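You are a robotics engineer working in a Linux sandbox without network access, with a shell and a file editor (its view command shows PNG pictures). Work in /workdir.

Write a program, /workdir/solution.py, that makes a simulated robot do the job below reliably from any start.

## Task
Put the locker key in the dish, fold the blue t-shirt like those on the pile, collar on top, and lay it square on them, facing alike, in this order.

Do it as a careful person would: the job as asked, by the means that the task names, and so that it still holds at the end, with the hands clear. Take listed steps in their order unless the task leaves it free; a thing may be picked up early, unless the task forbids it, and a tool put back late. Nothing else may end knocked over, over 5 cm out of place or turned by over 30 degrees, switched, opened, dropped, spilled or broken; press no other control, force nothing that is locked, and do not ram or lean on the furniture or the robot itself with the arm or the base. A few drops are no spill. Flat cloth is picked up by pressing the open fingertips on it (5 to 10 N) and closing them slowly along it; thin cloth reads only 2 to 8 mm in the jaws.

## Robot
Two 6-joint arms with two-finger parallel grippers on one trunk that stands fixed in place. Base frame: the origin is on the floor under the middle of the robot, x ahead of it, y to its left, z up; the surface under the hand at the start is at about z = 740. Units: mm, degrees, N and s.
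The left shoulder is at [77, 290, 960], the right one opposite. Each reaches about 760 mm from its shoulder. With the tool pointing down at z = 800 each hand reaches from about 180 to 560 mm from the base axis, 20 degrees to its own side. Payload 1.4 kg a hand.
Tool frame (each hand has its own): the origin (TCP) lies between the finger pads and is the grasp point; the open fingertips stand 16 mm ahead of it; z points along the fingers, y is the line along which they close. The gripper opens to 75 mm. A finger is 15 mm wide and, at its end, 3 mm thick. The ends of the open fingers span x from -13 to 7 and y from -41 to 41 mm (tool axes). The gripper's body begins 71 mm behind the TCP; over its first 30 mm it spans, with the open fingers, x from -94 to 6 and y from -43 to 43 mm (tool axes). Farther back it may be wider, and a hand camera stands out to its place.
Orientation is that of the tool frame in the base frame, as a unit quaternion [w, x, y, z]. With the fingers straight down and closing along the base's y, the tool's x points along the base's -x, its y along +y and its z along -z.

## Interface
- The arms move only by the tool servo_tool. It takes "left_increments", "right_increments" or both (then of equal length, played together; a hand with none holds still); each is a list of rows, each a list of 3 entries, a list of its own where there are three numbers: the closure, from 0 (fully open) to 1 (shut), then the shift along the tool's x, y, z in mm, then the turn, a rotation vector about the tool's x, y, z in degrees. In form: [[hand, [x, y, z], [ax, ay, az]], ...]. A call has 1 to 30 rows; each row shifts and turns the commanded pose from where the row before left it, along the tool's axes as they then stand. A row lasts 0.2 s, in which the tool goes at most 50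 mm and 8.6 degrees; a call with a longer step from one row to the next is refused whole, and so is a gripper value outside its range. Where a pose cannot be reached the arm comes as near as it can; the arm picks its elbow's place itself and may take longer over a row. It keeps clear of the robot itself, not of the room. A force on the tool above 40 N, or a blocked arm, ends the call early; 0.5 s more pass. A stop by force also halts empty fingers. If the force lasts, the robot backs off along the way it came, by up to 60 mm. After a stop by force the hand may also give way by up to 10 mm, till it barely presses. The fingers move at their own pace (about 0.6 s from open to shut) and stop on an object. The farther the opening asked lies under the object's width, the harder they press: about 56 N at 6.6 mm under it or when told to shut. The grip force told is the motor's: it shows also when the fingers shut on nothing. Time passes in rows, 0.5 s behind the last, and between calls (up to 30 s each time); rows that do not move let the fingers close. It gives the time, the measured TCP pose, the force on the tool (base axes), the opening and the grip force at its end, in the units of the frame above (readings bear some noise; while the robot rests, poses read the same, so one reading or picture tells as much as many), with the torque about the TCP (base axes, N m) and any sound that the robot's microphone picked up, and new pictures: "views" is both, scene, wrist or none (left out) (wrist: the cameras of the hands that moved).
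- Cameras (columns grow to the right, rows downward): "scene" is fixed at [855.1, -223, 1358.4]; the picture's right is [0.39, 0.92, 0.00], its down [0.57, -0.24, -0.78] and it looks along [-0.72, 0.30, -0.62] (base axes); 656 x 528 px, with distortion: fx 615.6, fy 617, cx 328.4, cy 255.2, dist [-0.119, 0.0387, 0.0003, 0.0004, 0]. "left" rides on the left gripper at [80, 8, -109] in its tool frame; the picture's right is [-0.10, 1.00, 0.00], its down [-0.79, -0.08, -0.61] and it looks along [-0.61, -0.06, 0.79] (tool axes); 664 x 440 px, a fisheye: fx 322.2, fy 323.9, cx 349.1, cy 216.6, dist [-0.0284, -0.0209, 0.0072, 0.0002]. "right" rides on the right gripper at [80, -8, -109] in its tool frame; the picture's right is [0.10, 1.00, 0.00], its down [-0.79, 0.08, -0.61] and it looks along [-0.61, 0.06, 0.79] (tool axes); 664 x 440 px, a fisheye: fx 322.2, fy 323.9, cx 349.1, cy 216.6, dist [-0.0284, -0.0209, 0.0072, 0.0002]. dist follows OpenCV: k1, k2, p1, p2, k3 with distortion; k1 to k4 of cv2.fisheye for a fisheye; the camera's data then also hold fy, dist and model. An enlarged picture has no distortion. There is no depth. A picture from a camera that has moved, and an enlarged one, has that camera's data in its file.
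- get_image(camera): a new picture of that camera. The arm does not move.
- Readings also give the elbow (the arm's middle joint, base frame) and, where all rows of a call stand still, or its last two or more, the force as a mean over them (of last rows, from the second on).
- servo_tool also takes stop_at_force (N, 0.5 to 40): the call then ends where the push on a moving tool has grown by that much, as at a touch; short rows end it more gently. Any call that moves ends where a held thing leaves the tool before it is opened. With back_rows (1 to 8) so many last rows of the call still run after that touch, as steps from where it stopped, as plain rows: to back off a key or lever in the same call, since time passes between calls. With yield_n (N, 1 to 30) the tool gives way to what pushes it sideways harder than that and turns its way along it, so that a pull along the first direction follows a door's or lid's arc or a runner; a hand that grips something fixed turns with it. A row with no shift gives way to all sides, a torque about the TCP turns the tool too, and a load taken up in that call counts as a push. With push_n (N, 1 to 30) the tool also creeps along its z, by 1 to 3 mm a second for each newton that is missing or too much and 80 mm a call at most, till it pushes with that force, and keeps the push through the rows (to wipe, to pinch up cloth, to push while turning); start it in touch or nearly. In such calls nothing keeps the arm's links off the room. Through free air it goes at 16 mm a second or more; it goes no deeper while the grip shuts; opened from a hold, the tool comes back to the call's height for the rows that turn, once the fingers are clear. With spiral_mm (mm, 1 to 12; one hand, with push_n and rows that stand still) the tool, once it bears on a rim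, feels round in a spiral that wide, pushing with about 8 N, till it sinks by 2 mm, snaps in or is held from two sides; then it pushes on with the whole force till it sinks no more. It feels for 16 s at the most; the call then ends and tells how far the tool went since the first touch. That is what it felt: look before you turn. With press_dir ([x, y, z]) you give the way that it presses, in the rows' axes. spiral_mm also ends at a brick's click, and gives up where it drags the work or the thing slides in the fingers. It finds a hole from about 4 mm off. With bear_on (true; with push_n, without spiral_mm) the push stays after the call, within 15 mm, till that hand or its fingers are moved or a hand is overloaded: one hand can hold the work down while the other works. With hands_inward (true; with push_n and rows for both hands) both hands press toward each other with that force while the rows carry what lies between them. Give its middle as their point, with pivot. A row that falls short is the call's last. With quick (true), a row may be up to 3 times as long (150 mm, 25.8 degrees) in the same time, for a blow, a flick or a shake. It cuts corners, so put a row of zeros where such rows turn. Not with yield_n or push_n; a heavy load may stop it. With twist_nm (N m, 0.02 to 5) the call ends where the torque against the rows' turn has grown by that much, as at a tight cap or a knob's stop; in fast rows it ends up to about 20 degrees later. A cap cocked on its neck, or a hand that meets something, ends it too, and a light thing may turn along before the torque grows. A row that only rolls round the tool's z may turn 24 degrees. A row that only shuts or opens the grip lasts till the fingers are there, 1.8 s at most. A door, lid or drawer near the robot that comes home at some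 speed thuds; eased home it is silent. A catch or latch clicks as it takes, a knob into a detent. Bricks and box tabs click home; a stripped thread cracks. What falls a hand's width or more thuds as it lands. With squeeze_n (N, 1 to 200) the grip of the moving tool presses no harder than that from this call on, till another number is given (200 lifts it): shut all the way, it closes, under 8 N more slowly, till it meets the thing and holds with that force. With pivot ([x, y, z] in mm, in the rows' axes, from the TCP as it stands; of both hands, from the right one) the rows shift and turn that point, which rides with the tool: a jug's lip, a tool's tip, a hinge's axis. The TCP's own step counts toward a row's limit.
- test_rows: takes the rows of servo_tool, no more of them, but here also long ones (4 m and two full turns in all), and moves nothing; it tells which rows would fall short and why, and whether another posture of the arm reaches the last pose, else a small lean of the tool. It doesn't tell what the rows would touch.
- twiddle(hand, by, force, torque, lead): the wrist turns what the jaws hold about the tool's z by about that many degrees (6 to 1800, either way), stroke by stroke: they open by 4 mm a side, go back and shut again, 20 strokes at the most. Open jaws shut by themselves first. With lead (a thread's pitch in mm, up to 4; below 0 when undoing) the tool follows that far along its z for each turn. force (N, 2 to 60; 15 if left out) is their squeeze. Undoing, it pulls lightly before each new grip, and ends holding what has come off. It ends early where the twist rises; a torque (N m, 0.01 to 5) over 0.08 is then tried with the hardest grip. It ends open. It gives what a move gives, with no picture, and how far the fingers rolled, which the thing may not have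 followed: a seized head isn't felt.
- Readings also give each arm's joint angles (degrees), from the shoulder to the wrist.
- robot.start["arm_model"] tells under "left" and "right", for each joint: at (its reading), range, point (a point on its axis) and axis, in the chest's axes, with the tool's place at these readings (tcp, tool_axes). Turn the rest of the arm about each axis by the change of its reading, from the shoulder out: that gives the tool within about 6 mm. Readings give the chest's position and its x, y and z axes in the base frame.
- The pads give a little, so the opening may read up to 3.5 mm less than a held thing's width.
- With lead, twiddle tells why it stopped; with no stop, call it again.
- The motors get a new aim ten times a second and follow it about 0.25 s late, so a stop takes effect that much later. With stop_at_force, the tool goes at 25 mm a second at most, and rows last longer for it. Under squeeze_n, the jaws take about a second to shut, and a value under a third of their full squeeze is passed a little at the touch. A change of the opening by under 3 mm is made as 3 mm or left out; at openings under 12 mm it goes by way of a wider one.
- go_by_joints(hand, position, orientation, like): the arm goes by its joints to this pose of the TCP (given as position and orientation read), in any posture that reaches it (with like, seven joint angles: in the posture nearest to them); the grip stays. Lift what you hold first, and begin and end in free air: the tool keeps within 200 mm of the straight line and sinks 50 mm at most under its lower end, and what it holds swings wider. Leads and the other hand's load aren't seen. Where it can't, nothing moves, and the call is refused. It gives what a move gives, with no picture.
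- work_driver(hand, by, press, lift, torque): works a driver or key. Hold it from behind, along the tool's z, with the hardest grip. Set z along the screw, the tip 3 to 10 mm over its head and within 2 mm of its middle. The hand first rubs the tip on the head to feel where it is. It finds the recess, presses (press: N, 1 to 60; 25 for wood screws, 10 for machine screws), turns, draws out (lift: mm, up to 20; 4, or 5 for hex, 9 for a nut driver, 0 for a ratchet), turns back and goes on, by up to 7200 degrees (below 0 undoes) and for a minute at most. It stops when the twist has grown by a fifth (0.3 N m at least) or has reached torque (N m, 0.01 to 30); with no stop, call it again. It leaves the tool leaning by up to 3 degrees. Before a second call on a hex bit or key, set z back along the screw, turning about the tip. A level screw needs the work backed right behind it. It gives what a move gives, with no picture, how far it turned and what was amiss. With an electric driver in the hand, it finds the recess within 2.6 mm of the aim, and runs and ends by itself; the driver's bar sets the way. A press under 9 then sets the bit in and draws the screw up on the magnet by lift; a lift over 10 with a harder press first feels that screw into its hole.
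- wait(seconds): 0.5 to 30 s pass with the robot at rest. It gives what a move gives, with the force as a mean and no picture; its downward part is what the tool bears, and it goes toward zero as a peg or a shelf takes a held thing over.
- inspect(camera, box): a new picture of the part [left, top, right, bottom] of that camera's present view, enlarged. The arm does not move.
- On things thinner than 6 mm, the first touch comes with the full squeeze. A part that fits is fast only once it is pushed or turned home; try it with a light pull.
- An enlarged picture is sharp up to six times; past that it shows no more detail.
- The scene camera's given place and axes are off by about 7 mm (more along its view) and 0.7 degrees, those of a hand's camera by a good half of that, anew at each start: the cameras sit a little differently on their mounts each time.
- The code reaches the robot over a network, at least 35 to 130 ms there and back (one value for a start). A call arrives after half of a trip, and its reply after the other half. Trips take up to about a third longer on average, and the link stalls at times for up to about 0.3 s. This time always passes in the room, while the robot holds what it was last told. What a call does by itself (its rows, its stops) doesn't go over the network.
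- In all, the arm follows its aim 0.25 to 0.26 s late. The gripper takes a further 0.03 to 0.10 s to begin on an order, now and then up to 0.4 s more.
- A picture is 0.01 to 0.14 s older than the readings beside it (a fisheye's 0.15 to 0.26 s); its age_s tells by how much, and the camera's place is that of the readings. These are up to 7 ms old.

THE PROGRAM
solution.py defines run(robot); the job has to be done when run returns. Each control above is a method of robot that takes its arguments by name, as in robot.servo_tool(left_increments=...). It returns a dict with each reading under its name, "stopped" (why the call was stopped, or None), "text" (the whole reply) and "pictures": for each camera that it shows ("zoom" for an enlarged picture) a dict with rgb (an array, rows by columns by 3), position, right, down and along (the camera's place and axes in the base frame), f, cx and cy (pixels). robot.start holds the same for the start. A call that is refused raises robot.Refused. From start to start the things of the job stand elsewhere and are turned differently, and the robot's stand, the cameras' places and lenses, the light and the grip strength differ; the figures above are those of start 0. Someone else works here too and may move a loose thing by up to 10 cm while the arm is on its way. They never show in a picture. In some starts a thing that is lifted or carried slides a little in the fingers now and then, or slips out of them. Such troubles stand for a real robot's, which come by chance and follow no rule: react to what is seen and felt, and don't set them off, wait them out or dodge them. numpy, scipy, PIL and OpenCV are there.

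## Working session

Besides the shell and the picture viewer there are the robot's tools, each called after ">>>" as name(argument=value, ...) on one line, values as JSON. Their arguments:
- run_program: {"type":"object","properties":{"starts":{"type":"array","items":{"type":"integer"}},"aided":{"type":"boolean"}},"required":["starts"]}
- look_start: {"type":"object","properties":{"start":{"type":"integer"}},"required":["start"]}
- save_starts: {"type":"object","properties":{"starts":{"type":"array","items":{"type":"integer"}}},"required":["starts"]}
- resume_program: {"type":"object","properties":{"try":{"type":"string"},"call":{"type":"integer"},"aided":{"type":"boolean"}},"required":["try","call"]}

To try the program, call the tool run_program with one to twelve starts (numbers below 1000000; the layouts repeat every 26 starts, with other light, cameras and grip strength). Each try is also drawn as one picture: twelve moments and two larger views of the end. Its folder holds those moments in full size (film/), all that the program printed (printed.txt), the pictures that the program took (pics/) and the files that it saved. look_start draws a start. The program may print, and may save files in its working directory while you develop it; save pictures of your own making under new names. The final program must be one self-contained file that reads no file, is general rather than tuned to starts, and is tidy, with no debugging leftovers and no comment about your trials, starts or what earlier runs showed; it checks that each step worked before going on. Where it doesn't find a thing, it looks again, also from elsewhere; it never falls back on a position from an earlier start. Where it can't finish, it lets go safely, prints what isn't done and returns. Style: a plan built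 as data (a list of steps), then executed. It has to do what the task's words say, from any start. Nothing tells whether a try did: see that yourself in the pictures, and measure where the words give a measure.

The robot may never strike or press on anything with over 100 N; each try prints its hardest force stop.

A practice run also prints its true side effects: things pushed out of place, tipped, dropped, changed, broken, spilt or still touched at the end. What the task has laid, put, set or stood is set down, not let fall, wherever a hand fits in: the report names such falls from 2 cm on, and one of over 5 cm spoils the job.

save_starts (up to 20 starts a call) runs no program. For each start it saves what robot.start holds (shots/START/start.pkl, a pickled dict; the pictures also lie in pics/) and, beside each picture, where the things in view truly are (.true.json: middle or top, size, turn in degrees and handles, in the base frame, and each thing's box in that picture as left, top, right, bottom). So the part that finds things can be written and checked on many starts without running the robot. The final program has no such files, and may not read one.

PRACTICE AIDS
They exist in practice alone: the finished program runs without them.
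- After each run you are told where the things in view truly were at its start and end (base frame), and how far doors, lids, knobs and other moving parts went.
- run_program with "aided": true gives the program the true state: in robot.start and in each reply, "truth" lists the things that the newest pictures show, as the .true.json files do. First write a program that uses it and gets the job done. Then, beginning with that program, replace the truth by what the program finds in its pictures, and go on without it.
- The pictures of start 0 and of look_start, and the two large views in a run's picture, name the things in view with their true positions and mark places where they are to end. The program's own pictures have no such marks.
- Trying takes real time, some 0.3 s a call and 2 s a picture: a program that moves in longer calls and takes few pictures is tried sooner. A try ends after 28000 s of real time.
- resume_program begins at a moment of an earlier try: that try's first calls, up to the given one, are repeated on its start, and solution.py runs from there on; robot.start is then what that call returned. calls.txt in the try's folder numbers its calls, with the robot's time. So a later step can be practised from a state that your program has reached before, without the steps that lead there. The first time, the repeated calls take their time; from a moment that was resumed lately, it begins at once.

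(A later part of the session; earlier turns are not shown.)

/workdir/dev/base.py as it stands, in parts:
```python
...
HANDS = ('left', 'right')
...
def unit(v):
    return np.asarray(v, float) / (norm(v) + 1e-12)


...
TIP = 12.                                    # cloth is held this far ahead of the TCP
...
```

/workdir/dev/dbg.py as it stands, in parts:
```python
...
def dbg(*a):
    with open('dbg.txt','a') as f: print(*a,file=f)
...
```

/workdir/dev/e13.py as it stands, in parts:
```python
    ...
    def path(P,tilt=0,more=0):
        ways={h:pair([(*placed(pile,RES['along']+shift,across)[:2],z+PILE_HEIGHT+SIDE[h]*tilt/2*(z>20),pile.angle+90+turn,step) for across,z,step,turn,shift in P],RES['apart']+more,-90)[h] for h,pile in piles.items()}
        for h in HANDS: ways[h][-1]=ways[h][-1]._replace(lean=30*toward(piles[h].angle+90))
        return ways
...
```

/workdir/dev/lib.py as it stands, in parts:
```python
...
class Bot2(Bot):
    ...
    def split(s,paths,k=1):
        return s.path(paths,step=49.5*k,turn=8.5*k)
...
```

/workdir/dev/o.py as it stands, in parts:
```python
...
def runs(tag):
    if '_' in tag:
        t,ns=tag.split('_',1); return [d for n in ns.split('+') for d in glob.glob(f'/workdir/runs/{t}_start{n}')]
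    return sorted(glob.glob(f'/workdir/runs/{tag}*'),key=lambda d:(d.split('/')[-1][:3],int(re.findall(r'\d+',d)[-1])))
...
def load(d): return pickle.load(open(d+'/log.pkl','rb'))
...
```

View /workdir/view/s.png

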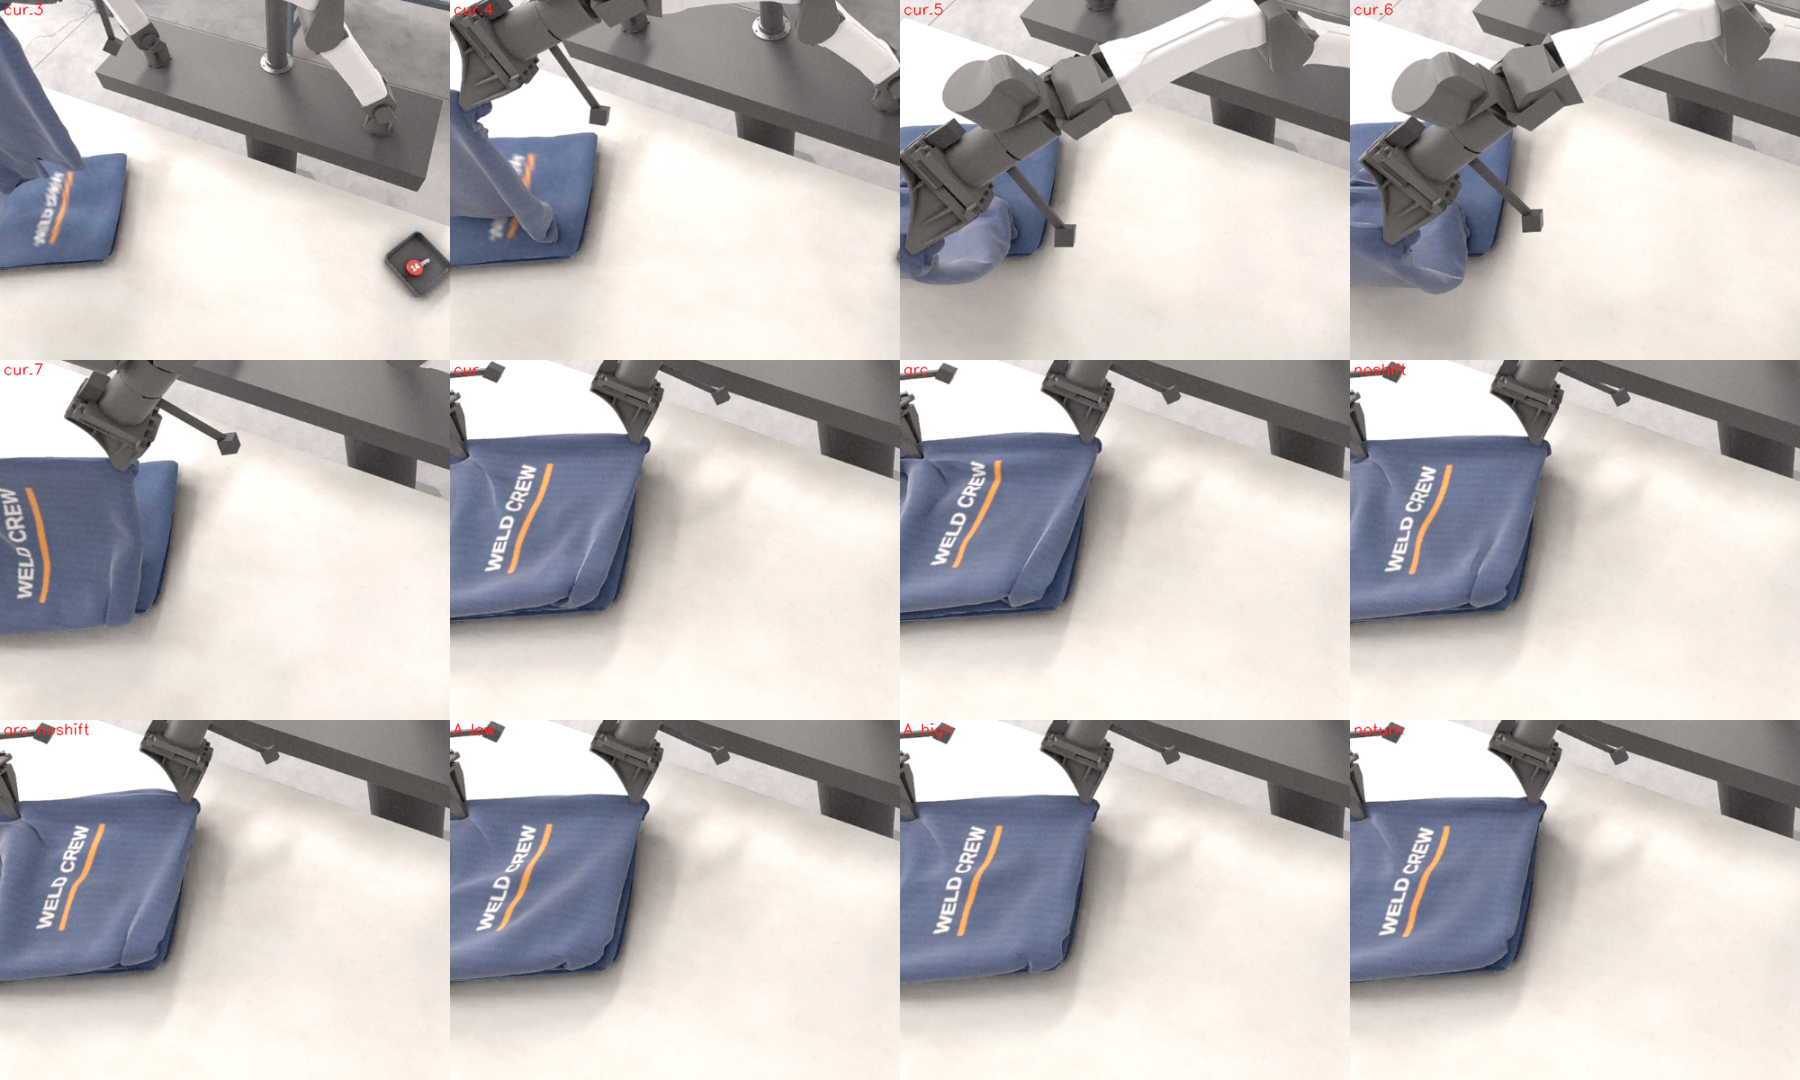

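```bash
cd /workdir; cat > dev/lean.py <<'E'
import sys; sys.path.insert(0,'/workdir/dev')
from tr import *
def inplane(r):
    P={h:r['cmd'][h] for h in HANDS}; tips={h:p+TIP*R[:,2] for h,(p,R) in P.items()}; e=unit((tips['right']-tips['left'])*[1,1,0]); n=np.cross(Z,e)
    out=''
    for h in HANDS:
        R=P[h][1]; x=R[:,0]; z=R[:,2]; y=R[:,1]
        out+=' %s in%3.0f side%3.0f tw%3.0f'%(h[0],np.degrees(np.arctan2(z@e,np.hypot(z@n,z[2]))),np.degrees(np.arctan2(z@n,-z[2])),np.degrees(np.arcsin(y@e)))
    return out+' z%4.0f'%tips['left'][2]
for d in runs(sys.argv[1]):
    log=load(d)
    if len(sys.argv)>2:
        for l in open(d+'/dbg.txt'):
            if l[0]=='#': n=int(l[1:].split()[0])
            if l.startswith('shot cur'): print(l[5:-1],inplane(log[n]))
        continue
    for l in open(d+'/dbg.txt'):
        if l[0]=='#': n=int(l[1:].split()[0])
        if l.startswith('gaps'): g=n
    print(d[-3:],*[inplane(log[g+k])[:-6]+' |' for k in (0,2,4)])
E
python3 dev/lean.py 027 | sed 's/side//g;s/in//g;s/tw//g'; python3 dev/lean.py 028 c
```

```text
625  l  11   4  -7 r  28   0  -4 |  l  67 164  -8 r  51  70 -21 |  l  44  33 -11 r   0  30   3 |
652  l  12   4  -5 r  23  -2  -4 |  l  70 167  -7 r  51  65 -18 |  l  44  31  -7 r   1  28   5 |
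680  l  14   0  -4 r  24  -3  -5 |  l  68 -169   4 r  55  62 -16 |  l  50  20  -2 r   2  28   5 |
707  l  12   4  -8 r  28  -0  -7 |  l  69 172  -4 r  52  68 -20 |  l  45  30  -9 r  -0  29   1 |
734  l  13   2  -2 r  26  -0  -9 |  l  69 155 -12 r  48  68 -24 |  l  40  34  -8 r  -0  30  -2 |
762  l  13   2  -6 r  20  -1  -5 |  l  71 138 -16 r  43  67 -21 |  l  35  36 -10 r   0  30   1 |
790  l  11   4  -7 r  24  -0  -7 |  l  72 155  -9 r  48  70 -22 |  l  38  33 -10 r  -1  30   1 |
818  l  14   2  -1 r  26   0  -1 |  l  70 167  -7 r  51  71 -20 |  l  46  31  -7 r   3  31   4 |
846  l  14  -0   2 r  24   0   1 |  l  71 139 -16 r  43  69 -20 |  l  35  34  -6 r   3  32   3 |
873  l  21   2   1 r  28   1   3 |  l  77 144 -10 r  46  71 -20 |  l  32  31  -5 r   3  32   5 |
902  l  13   0  -0 r  28   1  -1 |  l  71 172  -4 r  52  75 -24 |  l  45  28  -7 r   3  32   1 |
929  l  10   3  -5 r  28   1  -3 |  l  76 168  -4 r  50  72 -22 |  l  40  29  -8 r   0  31   2 |
cur.3  l in 80 side105 tw-10 r in 43 side 66 tw-17 z1292
cur.4  l in 60 side 58 tw-15 r in 25 side 51 tw -5 z1157
cur.5  l in 50 side 72 tw-21 r in 19 side 61 tw -6 z1075
cur.6  l in 51 side 58 tw-16 r in 21 side 54 tw -5 z1055
cur.7  l in 44 side 11 tw -0 r in 13 side 16 tw  5 z 969
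cur  l in 32 side 31 tw -5 r in  3 side 32 tw  5 z 799
```

```bash
cd /workdir && wc -l dev/*.py && cat dev/job.py
```

```text
    39 dev/ba.py
    41 dev/ba2.py
   342 dev/base.py
    27 dev/c.py
    32 dev/c2.py
    61 dev/c3.py
     8 dev/c4.py
    63 dev/cal.py
    43 dev/chain.py
    21 dev/dbg.py
     9 dev/e1.py
    24 dev/e10.py
    26 dev/e11.py
    11 dev/e12.py
    37 dev/e13.py
    24 dev/e2.py
    15 dev/e3.py
    21 dev/e4.py
    24 dev/e5.py
    30 dev/e6.py
    28 dev/e7.py
    26 dev/e8.py
     5 dev/e9.py
    49 dev/fake.py
   523 dev/job.py
   291 dev/job_019.py
   323 dev/job_021.py
   264 dev/job_strip.py
    29 dev/kin.py
    11 dev/lag.py
    20 dev/lean.py
   186 dev/lib.py
    20 dev/m.py
    25 dev/mkres.py
    17 dev/mont.py
    25 dev/mos.py
    44 dev/o.py
    28 dev/ortho0.py
    18 dev/p.py
    29 dev/p2.py
    95 dev/push.py
    55 dev/push_019.py
    92 dev/push_021.py
    16 dev/q.py
     2 dev/res.py
     8 dev/s.py
    29 dev/search.py
   163 dev/see.py
    10 dev/sh.py
    79 dev/shape.py
    18 dev/show.py
    17 dev/t.py
    17 dev/t2.py
     8 dev/t3.py
    10 dev/t4.py
    12 dev/t5.py
    15 dev/t6.py
    31 dev/tr.py
    14 dev/u.py
    30 dev/v.py
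    38 dev/x.py
  3618 total


# ---------------------------------------------------------------- the job
def outlook(tip, roll, lean):
    return Way(vec(*tip), roll, 0., vec(*lean, 0))


CORNERS = dict(left=outlook((308, 429, 1244), -55, (53, 1)), right=outlook((308, -429, 1244), 55, (53, -1)))
OVER_RIGHT = dict(left=outlook((230, 140, 1120), -3, (12, -25)), right=outlook((345, -221, 1319), -88, (61, -4)))
OVER_LEFT = dict(left=outlook((345, 221, 1319), 88, (61, 4)), right=outlook((230, -140, 1120), 3, (12, 25)))
LANE = 140.                                     # the y along which the shirt is spread
DISH_ASIDE = 485.                               # the y at which the dish is clear of the spread shirt
PILE_NEAR = Fit(vec(502, -350, TABLE), -62., 1.)    # where both hands reach over the pile
PILE_HEIGHT, SHIRT_HEIGHT = 39., 30.
LAYING = [  # the hands over the pile: to the left, height, step, turn, forward
    (-85, 534, 45, -6, 20), (-85, 535, 45, -6, 20), (-85, 536, 45, -6, 20),     # the shirt comes to rest
    (-65, 504, 40, -6, 20), (55, 369, 35, -12, 20), (212, 287, 35, -12, 20),    # its left side is laid down
    (184, 267, 35, -10, 15), (-6, 182, 30, -4, 5), (-129, 14, 30, 0, 0)]        # its chest is drawn over that


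def pair(stations, apart, roll=0., right_roll=0.):
    """Way points for both hands at the ends of a level line: (x, y, height, turn, step) of its middle."""
    ways = {h: [] for h in HANDS}
    for x, y, z, turn, step in stations:
        for h in HANDS:
            tip = vec(x, y, TABLE + 5 + z) + SIDE[h] * apart / 2 * toward(turn + 90)
            ahead, wanted = bearing(h, tip), roll + turn + right_roll * (h == 'right')
            ways[h].append(Way(tip, np.clip(wanted, ahead - 108, ahead + 108), step=step))
    return ways


class Job:
    def __init__(self, robot):
        self.arms = Arms(robot)
        self.dish_home = self.pile_home = self.pile = None
        self.label = Fit(STRIPE_TO_MIDDLE * X, 0., 1.)      # the pile as seen from the stripe on its top
        self.laid = False
        self.floor = 9.

    # ------------------------------------------------------------ shared moves
    def look(self, **ways):
        self.arms.move(**ways, rest=2, settle=True, views='wrist')
        views = [View(self.arms.now, h, self.arms.offsets[h]) for h in ways]
        self.arms.resync()
        return views

    def look_round(self):
        return [view for poses in (OVER_LEFT, OVER_RIGHT, CORNERS) for view in self.look(**poses)]

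    def holds(self, *hands):
        for h in hands:
            if not 1 < self.arms.gap(h) < 25:
                raise Trouble('the %s hand has no cloth' % h)

    def carry(self, **ways):
        self.arms.move(**ways, jolts=2)
        self.holds(*ways)

    def let_go(self, *hands):
        """Opens a little; the fingers then swing upright as they rise, so that no fold stays hung on them."""
        ways = {}
        for h in hands:
            w = self.arms.way[h]._replace(grip=.65)
            across = toward(w.roll + 90)
            swung = w._replace(lean=w.lean - 1.4 * (w.lean @ across) * across, grip=.55)
            ways[h] = [raised(w, 1.5), w, raised(w, 1.5), raised(w, 22, step=12), raised(swung, 40),
                       raised(swung, 50, roll=w.roll + 14), raised(swung, 60, roll=w.roll - 14),
                       Way(w.tip + 130 * Z, w.roll)]
        self.arms.move(**ways)

    def pinch(self, force=6., **grasps):
        """Pinches the cloth up from just above it; a hand that gets none presses harder."""
        missed = grasps
        for more in (0, 1.5, 3):
            self.arms.pinch(**missed, force=force + more)
            dbg('gaps', [self.arms.gap(h) for h in grasps])  # DEV
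            missed = {h: w for h, w in grasps.items() if self.arms.gap(h) < 1}
            if not missed:
                break
            self.arms.move(**{h: [raised(w, 4, grip=1.), raised(w, 6), raised(w, 6), raised(w, 35)]
                              for h, w in missed.items()})
        self.holds(*grasps)

    def take(self, choices, force=6.):
        """Pinches the cloth up with the first of these grasps that the arms can take."""
        for grasps in choices:
            if self.arms.clear(**{h: [raised(w, 170), raised(w, 70), w] for h, w in grasps.items()}):
                dbg('choice', [(round(w.roll), round(norm(w.lean))) for w in grasps.values()])  # DEV
                self.arms.move(**{h: [raised(w, 170), raised(w, 70)] for h, w in grasps.items()})
                self.pinch(force, **grasps)
                return grasps
        raise Trouble('the arms cannot take the cloth there')

    def stand_clear(self):
        """Sets down what the hands hold and takes them out of the way."""
        arms = self.arms
        busy = [h for h in HANDS if arms.way[h].grip > .9 and arms.gap(h) > 1]
        lowered = {}
        for h in busy:
            w = arms.way[h]
            spot = vec(max(w.tip[0], self.front + 40), w.tip[1], 0)
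            height = min(w.tip[2] - TABLE, 20 if arms.gap(h) > 25 else 60)
            lowered[h] = [Way(level(spot, w.tip[2] - TABLE)), Way(level(spot, height), step=30)]
        if busy:
            arms.move(**lowered)
            self.let_go(*busy)
        low = {h: raised(w, 130, step=30) for h, w in arms.way.items() if w.tip[2] < TABLE + 130}
        if low:
            arms.move(**low)
        for h in sorted(HANDS, key=lambda h: -SIDE[h] * arms.way[h].tip[1]):
            arms.move(**{h: CORNERS[h]})

    def survey(self):
        views = [View(self.arms.now, h) for h in HANDS if h in self.arms.now['pictures']] + self.look_round()
        self.arms.offsets = calibrate(views)
        self.front, self.views = table_edge(views[-6:]), views[-2:]
        dbg('survey', self.front, self.arms.offsets)  # DEV

    # ------------------------------------------------------------ the key and the dish
    def see_dish(self, near):
        """The dish from close by, and that picture; where it is gone, it is sought from afar."""
        grip = float(self.arms.way['left'].grip > .9)
        for _ in range(3):
            view, = self.look(left=upright('left', level(near, 140), 0., grip))
            dish = Map([view], View.dark, 23.).fit(DISH, near, 130, span(0, 45, 3))
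            dbg('dish', near, dish)  # DEV
            if dish.score > .45 and norm(dish.at - level(near)) < 50:
                return dish, view
            near = dish.at if dish.score > .45 else find_dish(self.look(left=CORNERS['left']._replace(grip=grip))).at
        raise Trouble('the dish is not in sight')

    def pick_key(self, hand, knob):
        """Lifts the key by its knob; tells how its blade stands to the hand."""
        arms, roll = self.arms, bearing(hand, knob)
        for _ in range(3):
            view, = self.look(**{hand: raised(upright(hand, knob, roll, 0.), 75)})
            seen = knob_pixel(view)
            if seen is None:
                raise Trouble('the key is not under the hand')
            was, knob = knob, view.ground(seen, knob[2] + 2)[0] - 2 * Z
            if norm(knob - was) < 25:
                break
        blade = blade_heading(view, knob)
        dbg('key', knob, blade)  # DEV
        off = wrap(blade - roll, 180)
        roll += off - np.clip(off, -40, 40)
        grasp = upright(hand, knob + (hand == 'right') * 3 * Z - 2 * Z, roll, .2)
        arms.move(**{hand: [raised(grasp, 50), raised(grasp, 12, step=20)]})
        arms.creep(hand, grasp)
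        arms.squeeze(hand, 1.)
        if not 26 < arms.gap(hand) < 38:
            arms.squeeze(hand, .2)
            raise Trouble('the key is not in the fingers')
        arms.move(**{hand: raised(grasp, 75, grip=1.)})
        return blade - roll

    def set_key(self, hand, goal, blade):
        """Sets the key down with its middle at the goal."""
        arms, roll = self.arms, bearing(hand, goal)
        down = upright(hand, goal + 10 * Z - 12 * toward(roll + blade), roll, 1.)
        arms.move(**{hand: [raised(down, 75), raised(down, 12, step=20)]})
        if arms.gap(hand) < 15:
            raise Trouble('the key has left the fingers')
        arms.creep(hand, down)
        arms.squeeze(hand, .38)
        arms.move(**{hand: [raised(down, 50, grip=.38, step=25), raised(down, 160, grip=.38)]})

    def key_into_dish(self):
        views, self.views = self.views or self.look(**CORNERS), None
        dish, knob = find_dish(views), find_key(views)
        if knob is None:
            knob = find_key(self.look_round())
        if knob is None:
            raise Trouble('the key is not in sight')
        ahead = bearing('left', knob)
        if not can_reach('left', knob, ahead, 28 * toward(ahead)):
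            spot = free_spot(views, self.front)
            self.set_key('right', spot, self.pick_key('right', knob))
            seen = find_key(self.look(right=CORNERS['right']))
            knob = level(spot, 12) if seen is None else seen
        if norm(level(knob) - dish.at) > 40:
            blade = self.pick_key('left', knob)
            self.arms.move(left=upright('left', level(dish.at, 95), 0., 1.))
            dish, _ = self.see_dish(dish.at)
            self.set_key('left', level(dish.at, 4), blade)
        self.dish = self.dish_with_key(dish.at)

    def dish_with_key(self, near):
        dish, view = self.see_dish(near)
        knob = find_key([view])
        if knob is None or abs((knob - dish.at) @ rot(Z, dish.angle))[:2].max() > 42:
            raise Trouble('the key is not in the dish')
        return dish

    def slide_dish(self, goal, near_enough):
        """Draws the dish along by its rim until it is seen at the goal."""
        arms, radii = self.arms, itertools.cycle((52, 64, 40))
        radius = next(radii)
        for _ in range(6):
            dish = self.dish
            if norm(dish.at - goal) < near_enough:
                return
            roll = wrap(dish.angle, 90)
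            rim = upright('left', level(dish.at, 9) + radius * toward(roll + 90), roll, .42)
            end = upright('left', rim.tip + goal - dish.at + 6 * unit(goal - dish.at), roll, 1.)
            arms.move(left=[raised(rim, 60), rim._replace(step=20)], rest=1)
            dbg('rim', arms.tip('left') - rim.tip)  # DEV
            if arms.tip('left')[2] < rim.tip[2] + 13:
                arms.squeeze('left', 1.)
            if 1 < arms.gap('left') < 15:
                arms.move(left=end._replace(step=30), rest=1)
            else:
                radius = next(radii)
            arms.squeeze('left', .65)
            arms.move(left=raised(arms.way['left'], 50, step=25))
            self.dish = self.dish_with_key(arms.way['left'].tip - 52 * toward(roll + 90))
        if norm(self.dish.at - goal) > 2 * near_enough:
            raise Trouble('the dish does not come where it should')

    def dish_aside(self):
        if self.dish_home is None:
            self.dish_home = self.dish.at
        self.slide_dish(level((self.dish.at[0], max(self.dish.at[1], DISH_ASIDE))), 20)
        self.arms.move(left=CORNERS['left'])

    def dish_back(self):
        if self.dish_home is not None:
            self.dish = self.dish_with_key(self.dish.at)
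            self.slide_dish(self.dish_home, 16)
            self.arms.move(left=CORNERS['left'])

    # ------------------------------------------------------------ the pile
    def see_stripe(self, near):
        """The stripe on top of a pile that stands about there."""
        pose, height = OVER_RIGHT['right'], PILE_HEIGHT + SHIRT_HEIGHT * self.laid
        for y in (np.clip(near.at[1] + 270, -221, -90), -300, -60):
            views = self.look(right=pose._replace(tip=vec(pose.tip[0], y, pose.tip[2])))
            stripe = find_stripe(views, placed(near, -STRIPE_TO_MIDDLE, 0), near.angle, height)
            dbg('pile', near[:2], stripe)  # DEV
            if stripe:
                return stripe
        raise Trouble('the pile is not in sight')

    def see_pile(self, near):
        stripe = self.see_stripe(near)
        self.pile = Fit(placed(stripe, *self.label.at[:2]), stripe.angle + self.label.angle, 1.)

    def drag_pile(self, push):
        """Slides the pile by pressing on its top."""
        points, headings, piles = push_path(self.pile, push, 20)
        points, headings = points + [points[-1] + 14 * toward(headings[-1])], np.r_[headings, headings[-1]]
        ways = [Way(p + (PILE_HEIGHT + 2) * Z, bearing('right', p), 1.) for p in points]
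        forces = [5.3 * toward(a) - 6 * Z for a in headings]
        self.arms.move(right=[raised(ways[0], 130), raised(ways[0], 45), raised(ways[0], 22, step=15)])
        self.arms.shove('right', [raised(ways[0], k) for k in (14, 7, 0, 0, 0, 0, 0)] + ways + ways[-1:] * 4,
                        [-f * Z for f in (0, 0, 0, 1.5, 3, 4.5, 6)] + forces + forces[-1:] + [-f * Z for f in (4.8, 2.4, 0)])
        self.arms.move(right=raised(ways[-1], 130))
        return push, piles[-1]

    def push_pile(self, pushes):
        """Slides the pile by its side, with the fingertips just over the table, by the first push that has room."""
        arms = self.arms
        for push in pushes:
            ways, room = side_push(self.pile, push)
            if room > -4:
                break
        else:
            raise Trouble('the hand cannot get at the pile')
        dbg('push', np.round([push.point.real, push.point.imag, np.degrees(np.angle(push.way)), push.amount]), room, ways[0].roll, ways[0].lean)  # DEV
        _, headings, piles = push_path(self.pile, push, 22)
        first, last = toward(headings[0]), toward(headings[-1])
        ways = [ways[0]._replace(tip=ways[0].tip - k * STAND_OFF * first) for k in (1, .5)] + ways
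        start = ways[0]._replace(tip=level(ways[0].tip, self.floor))
        arms.move(right=[raised(start, 170), raised(start, 70), raised(start, 25, step=20)])
        if start.tip[0] > self.front + 25:
            arms.shove('right', [raised(start, k) for k in (15, 6, 0, 0, 0, 0)], [-f * Z for f in (0, 0, 0, 2.5, 5, 5)])
            self.floor = np.clip(arms.tip('right')[2] - TABLE, -4, 16)
            dbg('floor', arms.tip('right')[2] - TABLE)  # DEV
            arms.move(right=raised(start, 25))
        try:
            arms.creep('right', *[w._replace(tip=level(w.tip, self.floor + 9)) for w in ways])
        except Trouble as e:
            dbg('STOP', e)  # DEV
        dbg('pushed')  # DEV
        end = arms.way['right']
        end = end._replace(tip=end.tip - .7 * STAND_OFF * last + 14 * Z, step=20)
        arms.move(right=[end, raised(end, 170, step=47)])
        return push, piles[-1]

    def slide_pile(self, goal, leftmost, tolerance):
        """Slides the pile, a push at a time, until it is seen at the goal within so many mm and degrees."""
        in_vain = []

        def off(pile, other):
            return max(norm(pile.at - other.at) / tolerance[0], abs(pile.angle - other.angle) / tolerance[1])
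        for count in range(10):
            if off(self.pile, goal) < 1 + .05 * count:
                return
            was = self.pile
            pushes = next_pushes(was, goal, min(self.front + 90, goal.at[0]), leftmost, not self.laid, in_vain)
            if not pushes:
                break
            if not self.laid: dbg('drag', np.round([pushes[0].point.real, np.degrees(np.angle(pushes[0].way)), pushes[0].amount]))  # DEV
            push, expected = self.push_pile(pushes) if self.laid else self.drag_pile(pushes[0])
            self.see_pile(expected)
            dbg('at', self.pile[:2], goal[:2])  # DEV
            if push.amount > 30 and off(self.pile, was) < .25 * off(expected, was):
                in_vain.append(push.point)
        if off(self.pile, goal) > 1.6:
            raise Trouble('the pile does not come where it should')

    def fetch_pile(self):
        self.see_pile(self.pile or Fit(vec(540, -480, TABLE), 0., 1.))
        self.pile_home = self.pile_home or self.pile
        self.slide_pile(PILE_NEAR, -120, (18, 6))

    def pile_back(self):
        if self.pile_home:
            self.see_pile(self.pile)
            self.slide_pile(self.pile_home, 0, (21, 13))
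            self.arms.move(right=CORNERS['right'])

    # ------------------------------------------------------------ the shirt
    def find_corner(self, outline, near, radius, angle, looks):
        """A corner of the hem, from the first of these looks that shows it well."""
        fits = []
        for poses in looks:
            fits.append(Map(self.look(**poses)).fit(outline, near, radius, span(angle, 21, 3)))
            dbg('corner', fits[-1])  # DEV
            if fits[-1].score > .7:
                break
        best = max(fits, key=lambda fit: fit.score)
        if best.score < .45:
            raise Trouble('a corner of the hem is not in sight')
        return best

    def spread(self):
        """Takes the hem by its corners, lifts the shirt and draws it flat toward the robot."""
        arms = self.arms
        corner = self.find_corner(NEAR_HEM_CORNER, vec(self.front + 60, 230, 0), 150, -90,
                                  [dict(right=OVER_LEFT['right']), dict(left=CORNERS['left'])])
        spot = placed(corner, 20, 26)
        near = upright('right', spot, bearing('right', spot) - 20, .4)
        arms.move(right=[Way(vec(max(self.front + 90, 330), -50, 950), 45, .4), raised(near, 70)])
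        self.pinch(right=near)
        end = level(spot + vec(3, -376, 0), 60)
        self.carry(right=[raised(near, 40, grip=1.), Way(end + vec(-10, 170, 0), near.roll), Way(end, 90)])
        corner = self.find_corner(FAR_HEM_CORNER, end + 432 * toward(67), 70, -23,
                                  [dict(left=CORNERS['left']), dict(left=sighting('left', level(end) + 432 * toward(67), -20))])
        far = upright('left', placed(corner, 22, -22), corner.angle, .4)
        arms.move(left=raised(far, 70))
        self.pinch(left=far)
        for path in ([(430, 250, 47), (330, 560, 47), (330, 705, 40), (330, 706, 40)],
                     [(560, 690, 47), (620, 650, 47), (665, 595, 45), (680, 560, 40), (270, 200, 35), (268, 25, 35)]):
            self.carry(**pair([(x, LANE, z, 0, step) for x, z, step in path], 460, 0, 120))
        self.let_go(*HANDS)

    def fold_in_half(self):
        """Lifts the shirt by both sides at its waist, so that it hangs double, and lays it down chest up."""
        views = self.look(**CORNERS)
        stripe, top = find_stripe(views, vec(600, LANE, 0), 0., shortest=100.), Map(views)
        if not stripe or norm(stripe.at - vec(605, LANE, TABLE)) > 90 or abs(stripe.angle) > 25:
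            raise Trouble('the shirt does not lie flat, chest up')
        stripe = stripe._replace(angle=stripe.angle / 2 + V['skew'])
        line = placed(stripe, -V['spine'], 0)
        reach = {h: top.extent(line, stripe.angle + 90 * SIDE[h], 275) for h in HANDS}
        dbg('flat', stripe, reach)  # DEV
        self.take([{h: upright(h, line + (reach[h] - 20) * toward(stripe.angle + 90 * SIDE[h]), stripe.angle + 90, .4)
                    for h in HANDS}])
        x, y, _ = line
        self.half = Fit(vec(max(331, self.front + 14), LANE, TABLE), -5., 1.)
        apart = max(sum(reach.values()) - 30, 445)
        self.carry(**pair([(x, y, 60, stripe.angle, 30), (x + 30, LANE, 410, 0, 40)], apart, 90))
        ways = pair([(*placed(self.half, d, 0)[:2], z, self.half.angle, step) for d, z, step in
                     ((min(370, 715 - self.half.at[0]), 385, 47), (100, 100, 47), (0, 14, 25))], apart, 90)
        for h in HANDS:
            ways[h][-1] = ways[h][-1]._replace(lean=30 * toward(self.half.angle))
        self.carry(**ways)
        self.let_go(*HANDS)

    def sight_pile(self):
        """The pile as each hand sees it from near where it will lay the shirt."""
        self.see_pile(self.pile)
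        pile = self.pile
        stripe, seen = placed(pile, -STRIPE_TO_MIDDLE, 0), {}
        dbg('mark', Fit(stripe, pile.angle, 1))  # DEV
        for h in ('right', 'left'):
            views = self.look(**{h: sighting(h, placed(pile, -STRIPE_TO_MIDDLE, -40) + PILE_HEIGHT * Z, pile.angle, 300.)})
            seen[h] = find_stripe(views, stripe, pile.angle, PILE_HEIGHT) or pile._replace(at=stripe)
            dbg('sight', seen[h])  # DEV
            if h == 'right':
                self.arms.move(right=CORNERS['right'])
        angle = np.mean([pile.angle] + [s.angle for s in seen.values()])
        return {h: Fit(s.at + STRIPE_TO_MIDDLE * toward(angle), angle, 1.) for h, s in seen.items()}

    def sight_half(self):
        """The doubled shirt: its stripe as the left hand sees it, its neck as the right does, and how far it reaches."""
        far = self.look(**CORNERS)
        stripe = find_stripe(far, placed(self.half, 125, 0), self.half.angle, 8.)
        if not stripe:
            raise Trouble('the shirt does not lie doubled, chest up')
        crease = Map(far, height=6.).fit([(0, 160), (0, -160)], placed(stripe, -125, 0), 40, span(self.half.angle, 12, 1))
        axis = Fit(stripe.at, (stripe.angle + crease.angle) / 2, 1.)
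        back = Map(far, height=6.).extent(placed(axis, 0, -REAR_INSET), axis.angle + 180, 180)
        dbg('half', stripe, crease.angle, crease.score, back)  # DEV
        if crease.score < .5 or not 90 < back < 175:
            raise Trouble('the shirt does not lie doubled')
        left, right = self.look(left=sighting('left', placed(axis, -62, 10), axis.angle, 370.),
                                right=sighting('right', placed(axis, 175, -90), axis.angle))
        chest = find_stripe([left], axis.at, axis.angle, 8.) or axis
        shoulders = Map([right], height=5.)
        neck = shoulders.fit(NECKLINE, placed(axis, STRIPE_TO_NECK, 0), 44, span(axis.angle, 14, 2), 6)
        dbg('close', chest, neck)  # DEV
        if neck.score < .55:
            neck = axis._replace(at=placed(axis, STRIPE_TO_NECK, 0))
        angle = (axis.angle + 2 * heading(neck.at - chest.at)) / 3
        chest, neck = chest._replace(angle=angle), neck._replace(angle=angle)
        back = (back + Map([left], height=8.).extent(placed(chest, 0, -REAR_INSET), angle + 180, 180)) / 2
        front = STRIPE_TO_NECK - 70 + shoulders.extent(placed(neck, -70, -FORE_INSET), angle, 100)
        dbg('reach', back, front, angle)  # DEV
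        return chest, neck, back, front

    def fold_onto_pile(self):
        """Lifts the doubled shirt along the line of its right fold and lays it to and fro, so that both sides go under."""
        piles = self.sight_pile()
        chest, neck, back, front = self.sight_half()
        ahead = min(165, front - 22, STRIPE_TO_HEM - 2 * back - 28)
        rear, fore = placed(chest, 18 - back, -REAR_INSET), placed(neck, ahead - STRIPE_TO_NECK, -FORE_INSET)
        roll = chest.angle
        grasps = self.take((dict(left=Way(rear, roll - a, .25, lean * toward(roll - a)),
                                 right=upright('right', fore, roll + b, .25))
                            for a, b in ((0, 0), (12, 0), (15, 12), (24, 20), (32, 28), (42, 36))
                            for lean in (14, 25, 36)), 8.)
        apart = norm(fore - rear) + 6
        along = (ahead - STRIPE_TO_NECK) / 2 + 1
        x, y, _ = (rear + fore) / 2
        ways = pair([(x, y, 100, roll + 90, 30), (x - 30, y - 10, 400, roll + 70, 40),
                     (x - 60, y - 60, 550, roll + 55, 40)], apart, -90)
        for h, grasp in grasps.items():
            ways[h][0] = raised(grasp, 100, grip=1., step=30)
            ways[h][1] = ways[h][1]._replace(lean=grasp.lean)
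        self.carry(**ways)
        ways = {h: pair([(*placed(pile, along + shift, across)[:2], z + PILE_HEIGHT, pile.angle + 90 + turn, step)
                         for across, z, step, turn, shift in LAYING], apart, -90)[h] for h, pile in piles.items()}
        for h in HANDS:
            ways[h][-1] = ways[h][-1]._replace(lean=30 * toward(piles[h].angle + 90))
        self.carry(**{h: w[:3] for h, w in ways.items()})
        self.laid = True
        self.carry(**{h: w[3:] for h, w in ways.items()})
        self.let_go(*HANDS)
        self.slack, self.under = 8 + .4 * (165 - ahead), piles['right']

    def smooth_collar(self):
        """The collar has sagged in the air; the open fingertips draw it forward, which smooths the chest."""
        arms, pile = self.arms, self.under
        arms.move(left=CORNERS['left'])
        self.look(right=sighting('right', placed(pile, 30, 0) + 60 * Z, pile.angle, 380.)); dbg('laid0', self.slack)  # DEV
        first = upright('right', placed(pile, LENGTH / 2 - 60, 0) + (PILE_HEIGHT + 12) * Z, pile.angle, 0.)
        length = min(self.slack, 30.) + V['more']
        ways = [first._replace(tip=first.tip + d * toward(pile.angle)) for d in np.linspace(0, length, 5)]
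        press, pull = -V['press'] * Z, 2 * toward(pile.angle)
        arms.move(right=[raised(first, 80), raised(first, 28, step=20)])
        arms.shove('right', [raised(first, k) for k in (18, 9, 0, 0, 0)] + ways + ways[-1:] * 4,
                   [k * press for k in (0, 0, 0, .5, 1)] + [press + pull] * 7 + [press / 2, 0 * Z])
        dbg('drawn', (arms.tip('right') - first.tip) @ rot(Z, pile.angle), length)  # DEV
        arms.move(right=[raised(ways[-1], 25, step=12), raised(ways[-1], 110)])

    def check_pile(self):
        """Looks whether the shirt lies square on the pile, and notes where its stripe is on it."""
        pile = self.under
        views = self.look(right=sighting('right', placed(pile, 30, 0) + 60 * Z, pile.angle, 380.))
        reach = borders(views, pile, PILE_HEIGHT)
        dbg('laid', reach)  # DEV
        stripe = self.see_stripe(self.pile)
        label = Fit((self.pile.at - stripe.at) @ rot(Z, stripe.angle), self.pile.angle - stripe.angle, 1.)
        dbg('label', label)  # DEV
        if norm(label.at - self.label.at) > 45 or abs(label.angle) > 14:
            raise Trouble('the shirt does not lie square on the pile')
        self.label = label


Step = namedtuple('Step', 'name act tries tidies', defaults=(False,))
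PLAN = [
    Step('look over the table', Job.survey, 2),
    Step('put the key in the dish', Job.key_into_dish, 4),
    Step('make room by moving the dish aside', Job.dish_aside, 2),
    Step('spread the shirt', Job.spread, 2),
    Step('bring the pile within reach of both hands', Job.fetch_pile, 2),
    Step('fold the shirt in half', Job.fold_in_half, 2),
    Step('fold its sides under and lay it on the pile', Job.fold_onto_pile, 2),
    Step('smooth its collar', Job.smooth_collar, 1),
    Step('make sure that it lies square', Job.check_pile, 2),
    Step('put the pile back', Job.pile_back, 2, tidies=True),
    Step('put the dish back', Job.dish_back, 2, tidies=True),
]


def attempt(job, step):
    """Whether the step came out right in one of its tries; after each failure the hands let go and stand clear."""
    for _ in range(step.tries):
        try:
            dbg('==', step.act.__name__)  # DEV
            step.act(job)
            return True
        except (Trouble, job.arms.robot.Refused) as trouble:
            print('Could not %s: %s.' % (step.name, trouble))
            dbg('TROUBLE', trouble)  # DEV
        for _ in range(2):
            with contextlib.suppress(Trouble, job.arms.robot.Refused):
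                job.stand_clear()
                break
    return False


def run(robot):
    job, undone = Job(robot), []
    vary()  # DEV
    for step in PLAN:
        if (undone and not step.tidies) or not attempt(job, step):
            undone.append(step.name)
        save(job.arms)  # DEV
    job.look(**CORNERS); job.see_pile(job.pile); dbg('end'); save(job.arms)  # DEV
    print('Not done: %s.' % '; '.join(undone) if undone else 'Done.')
```

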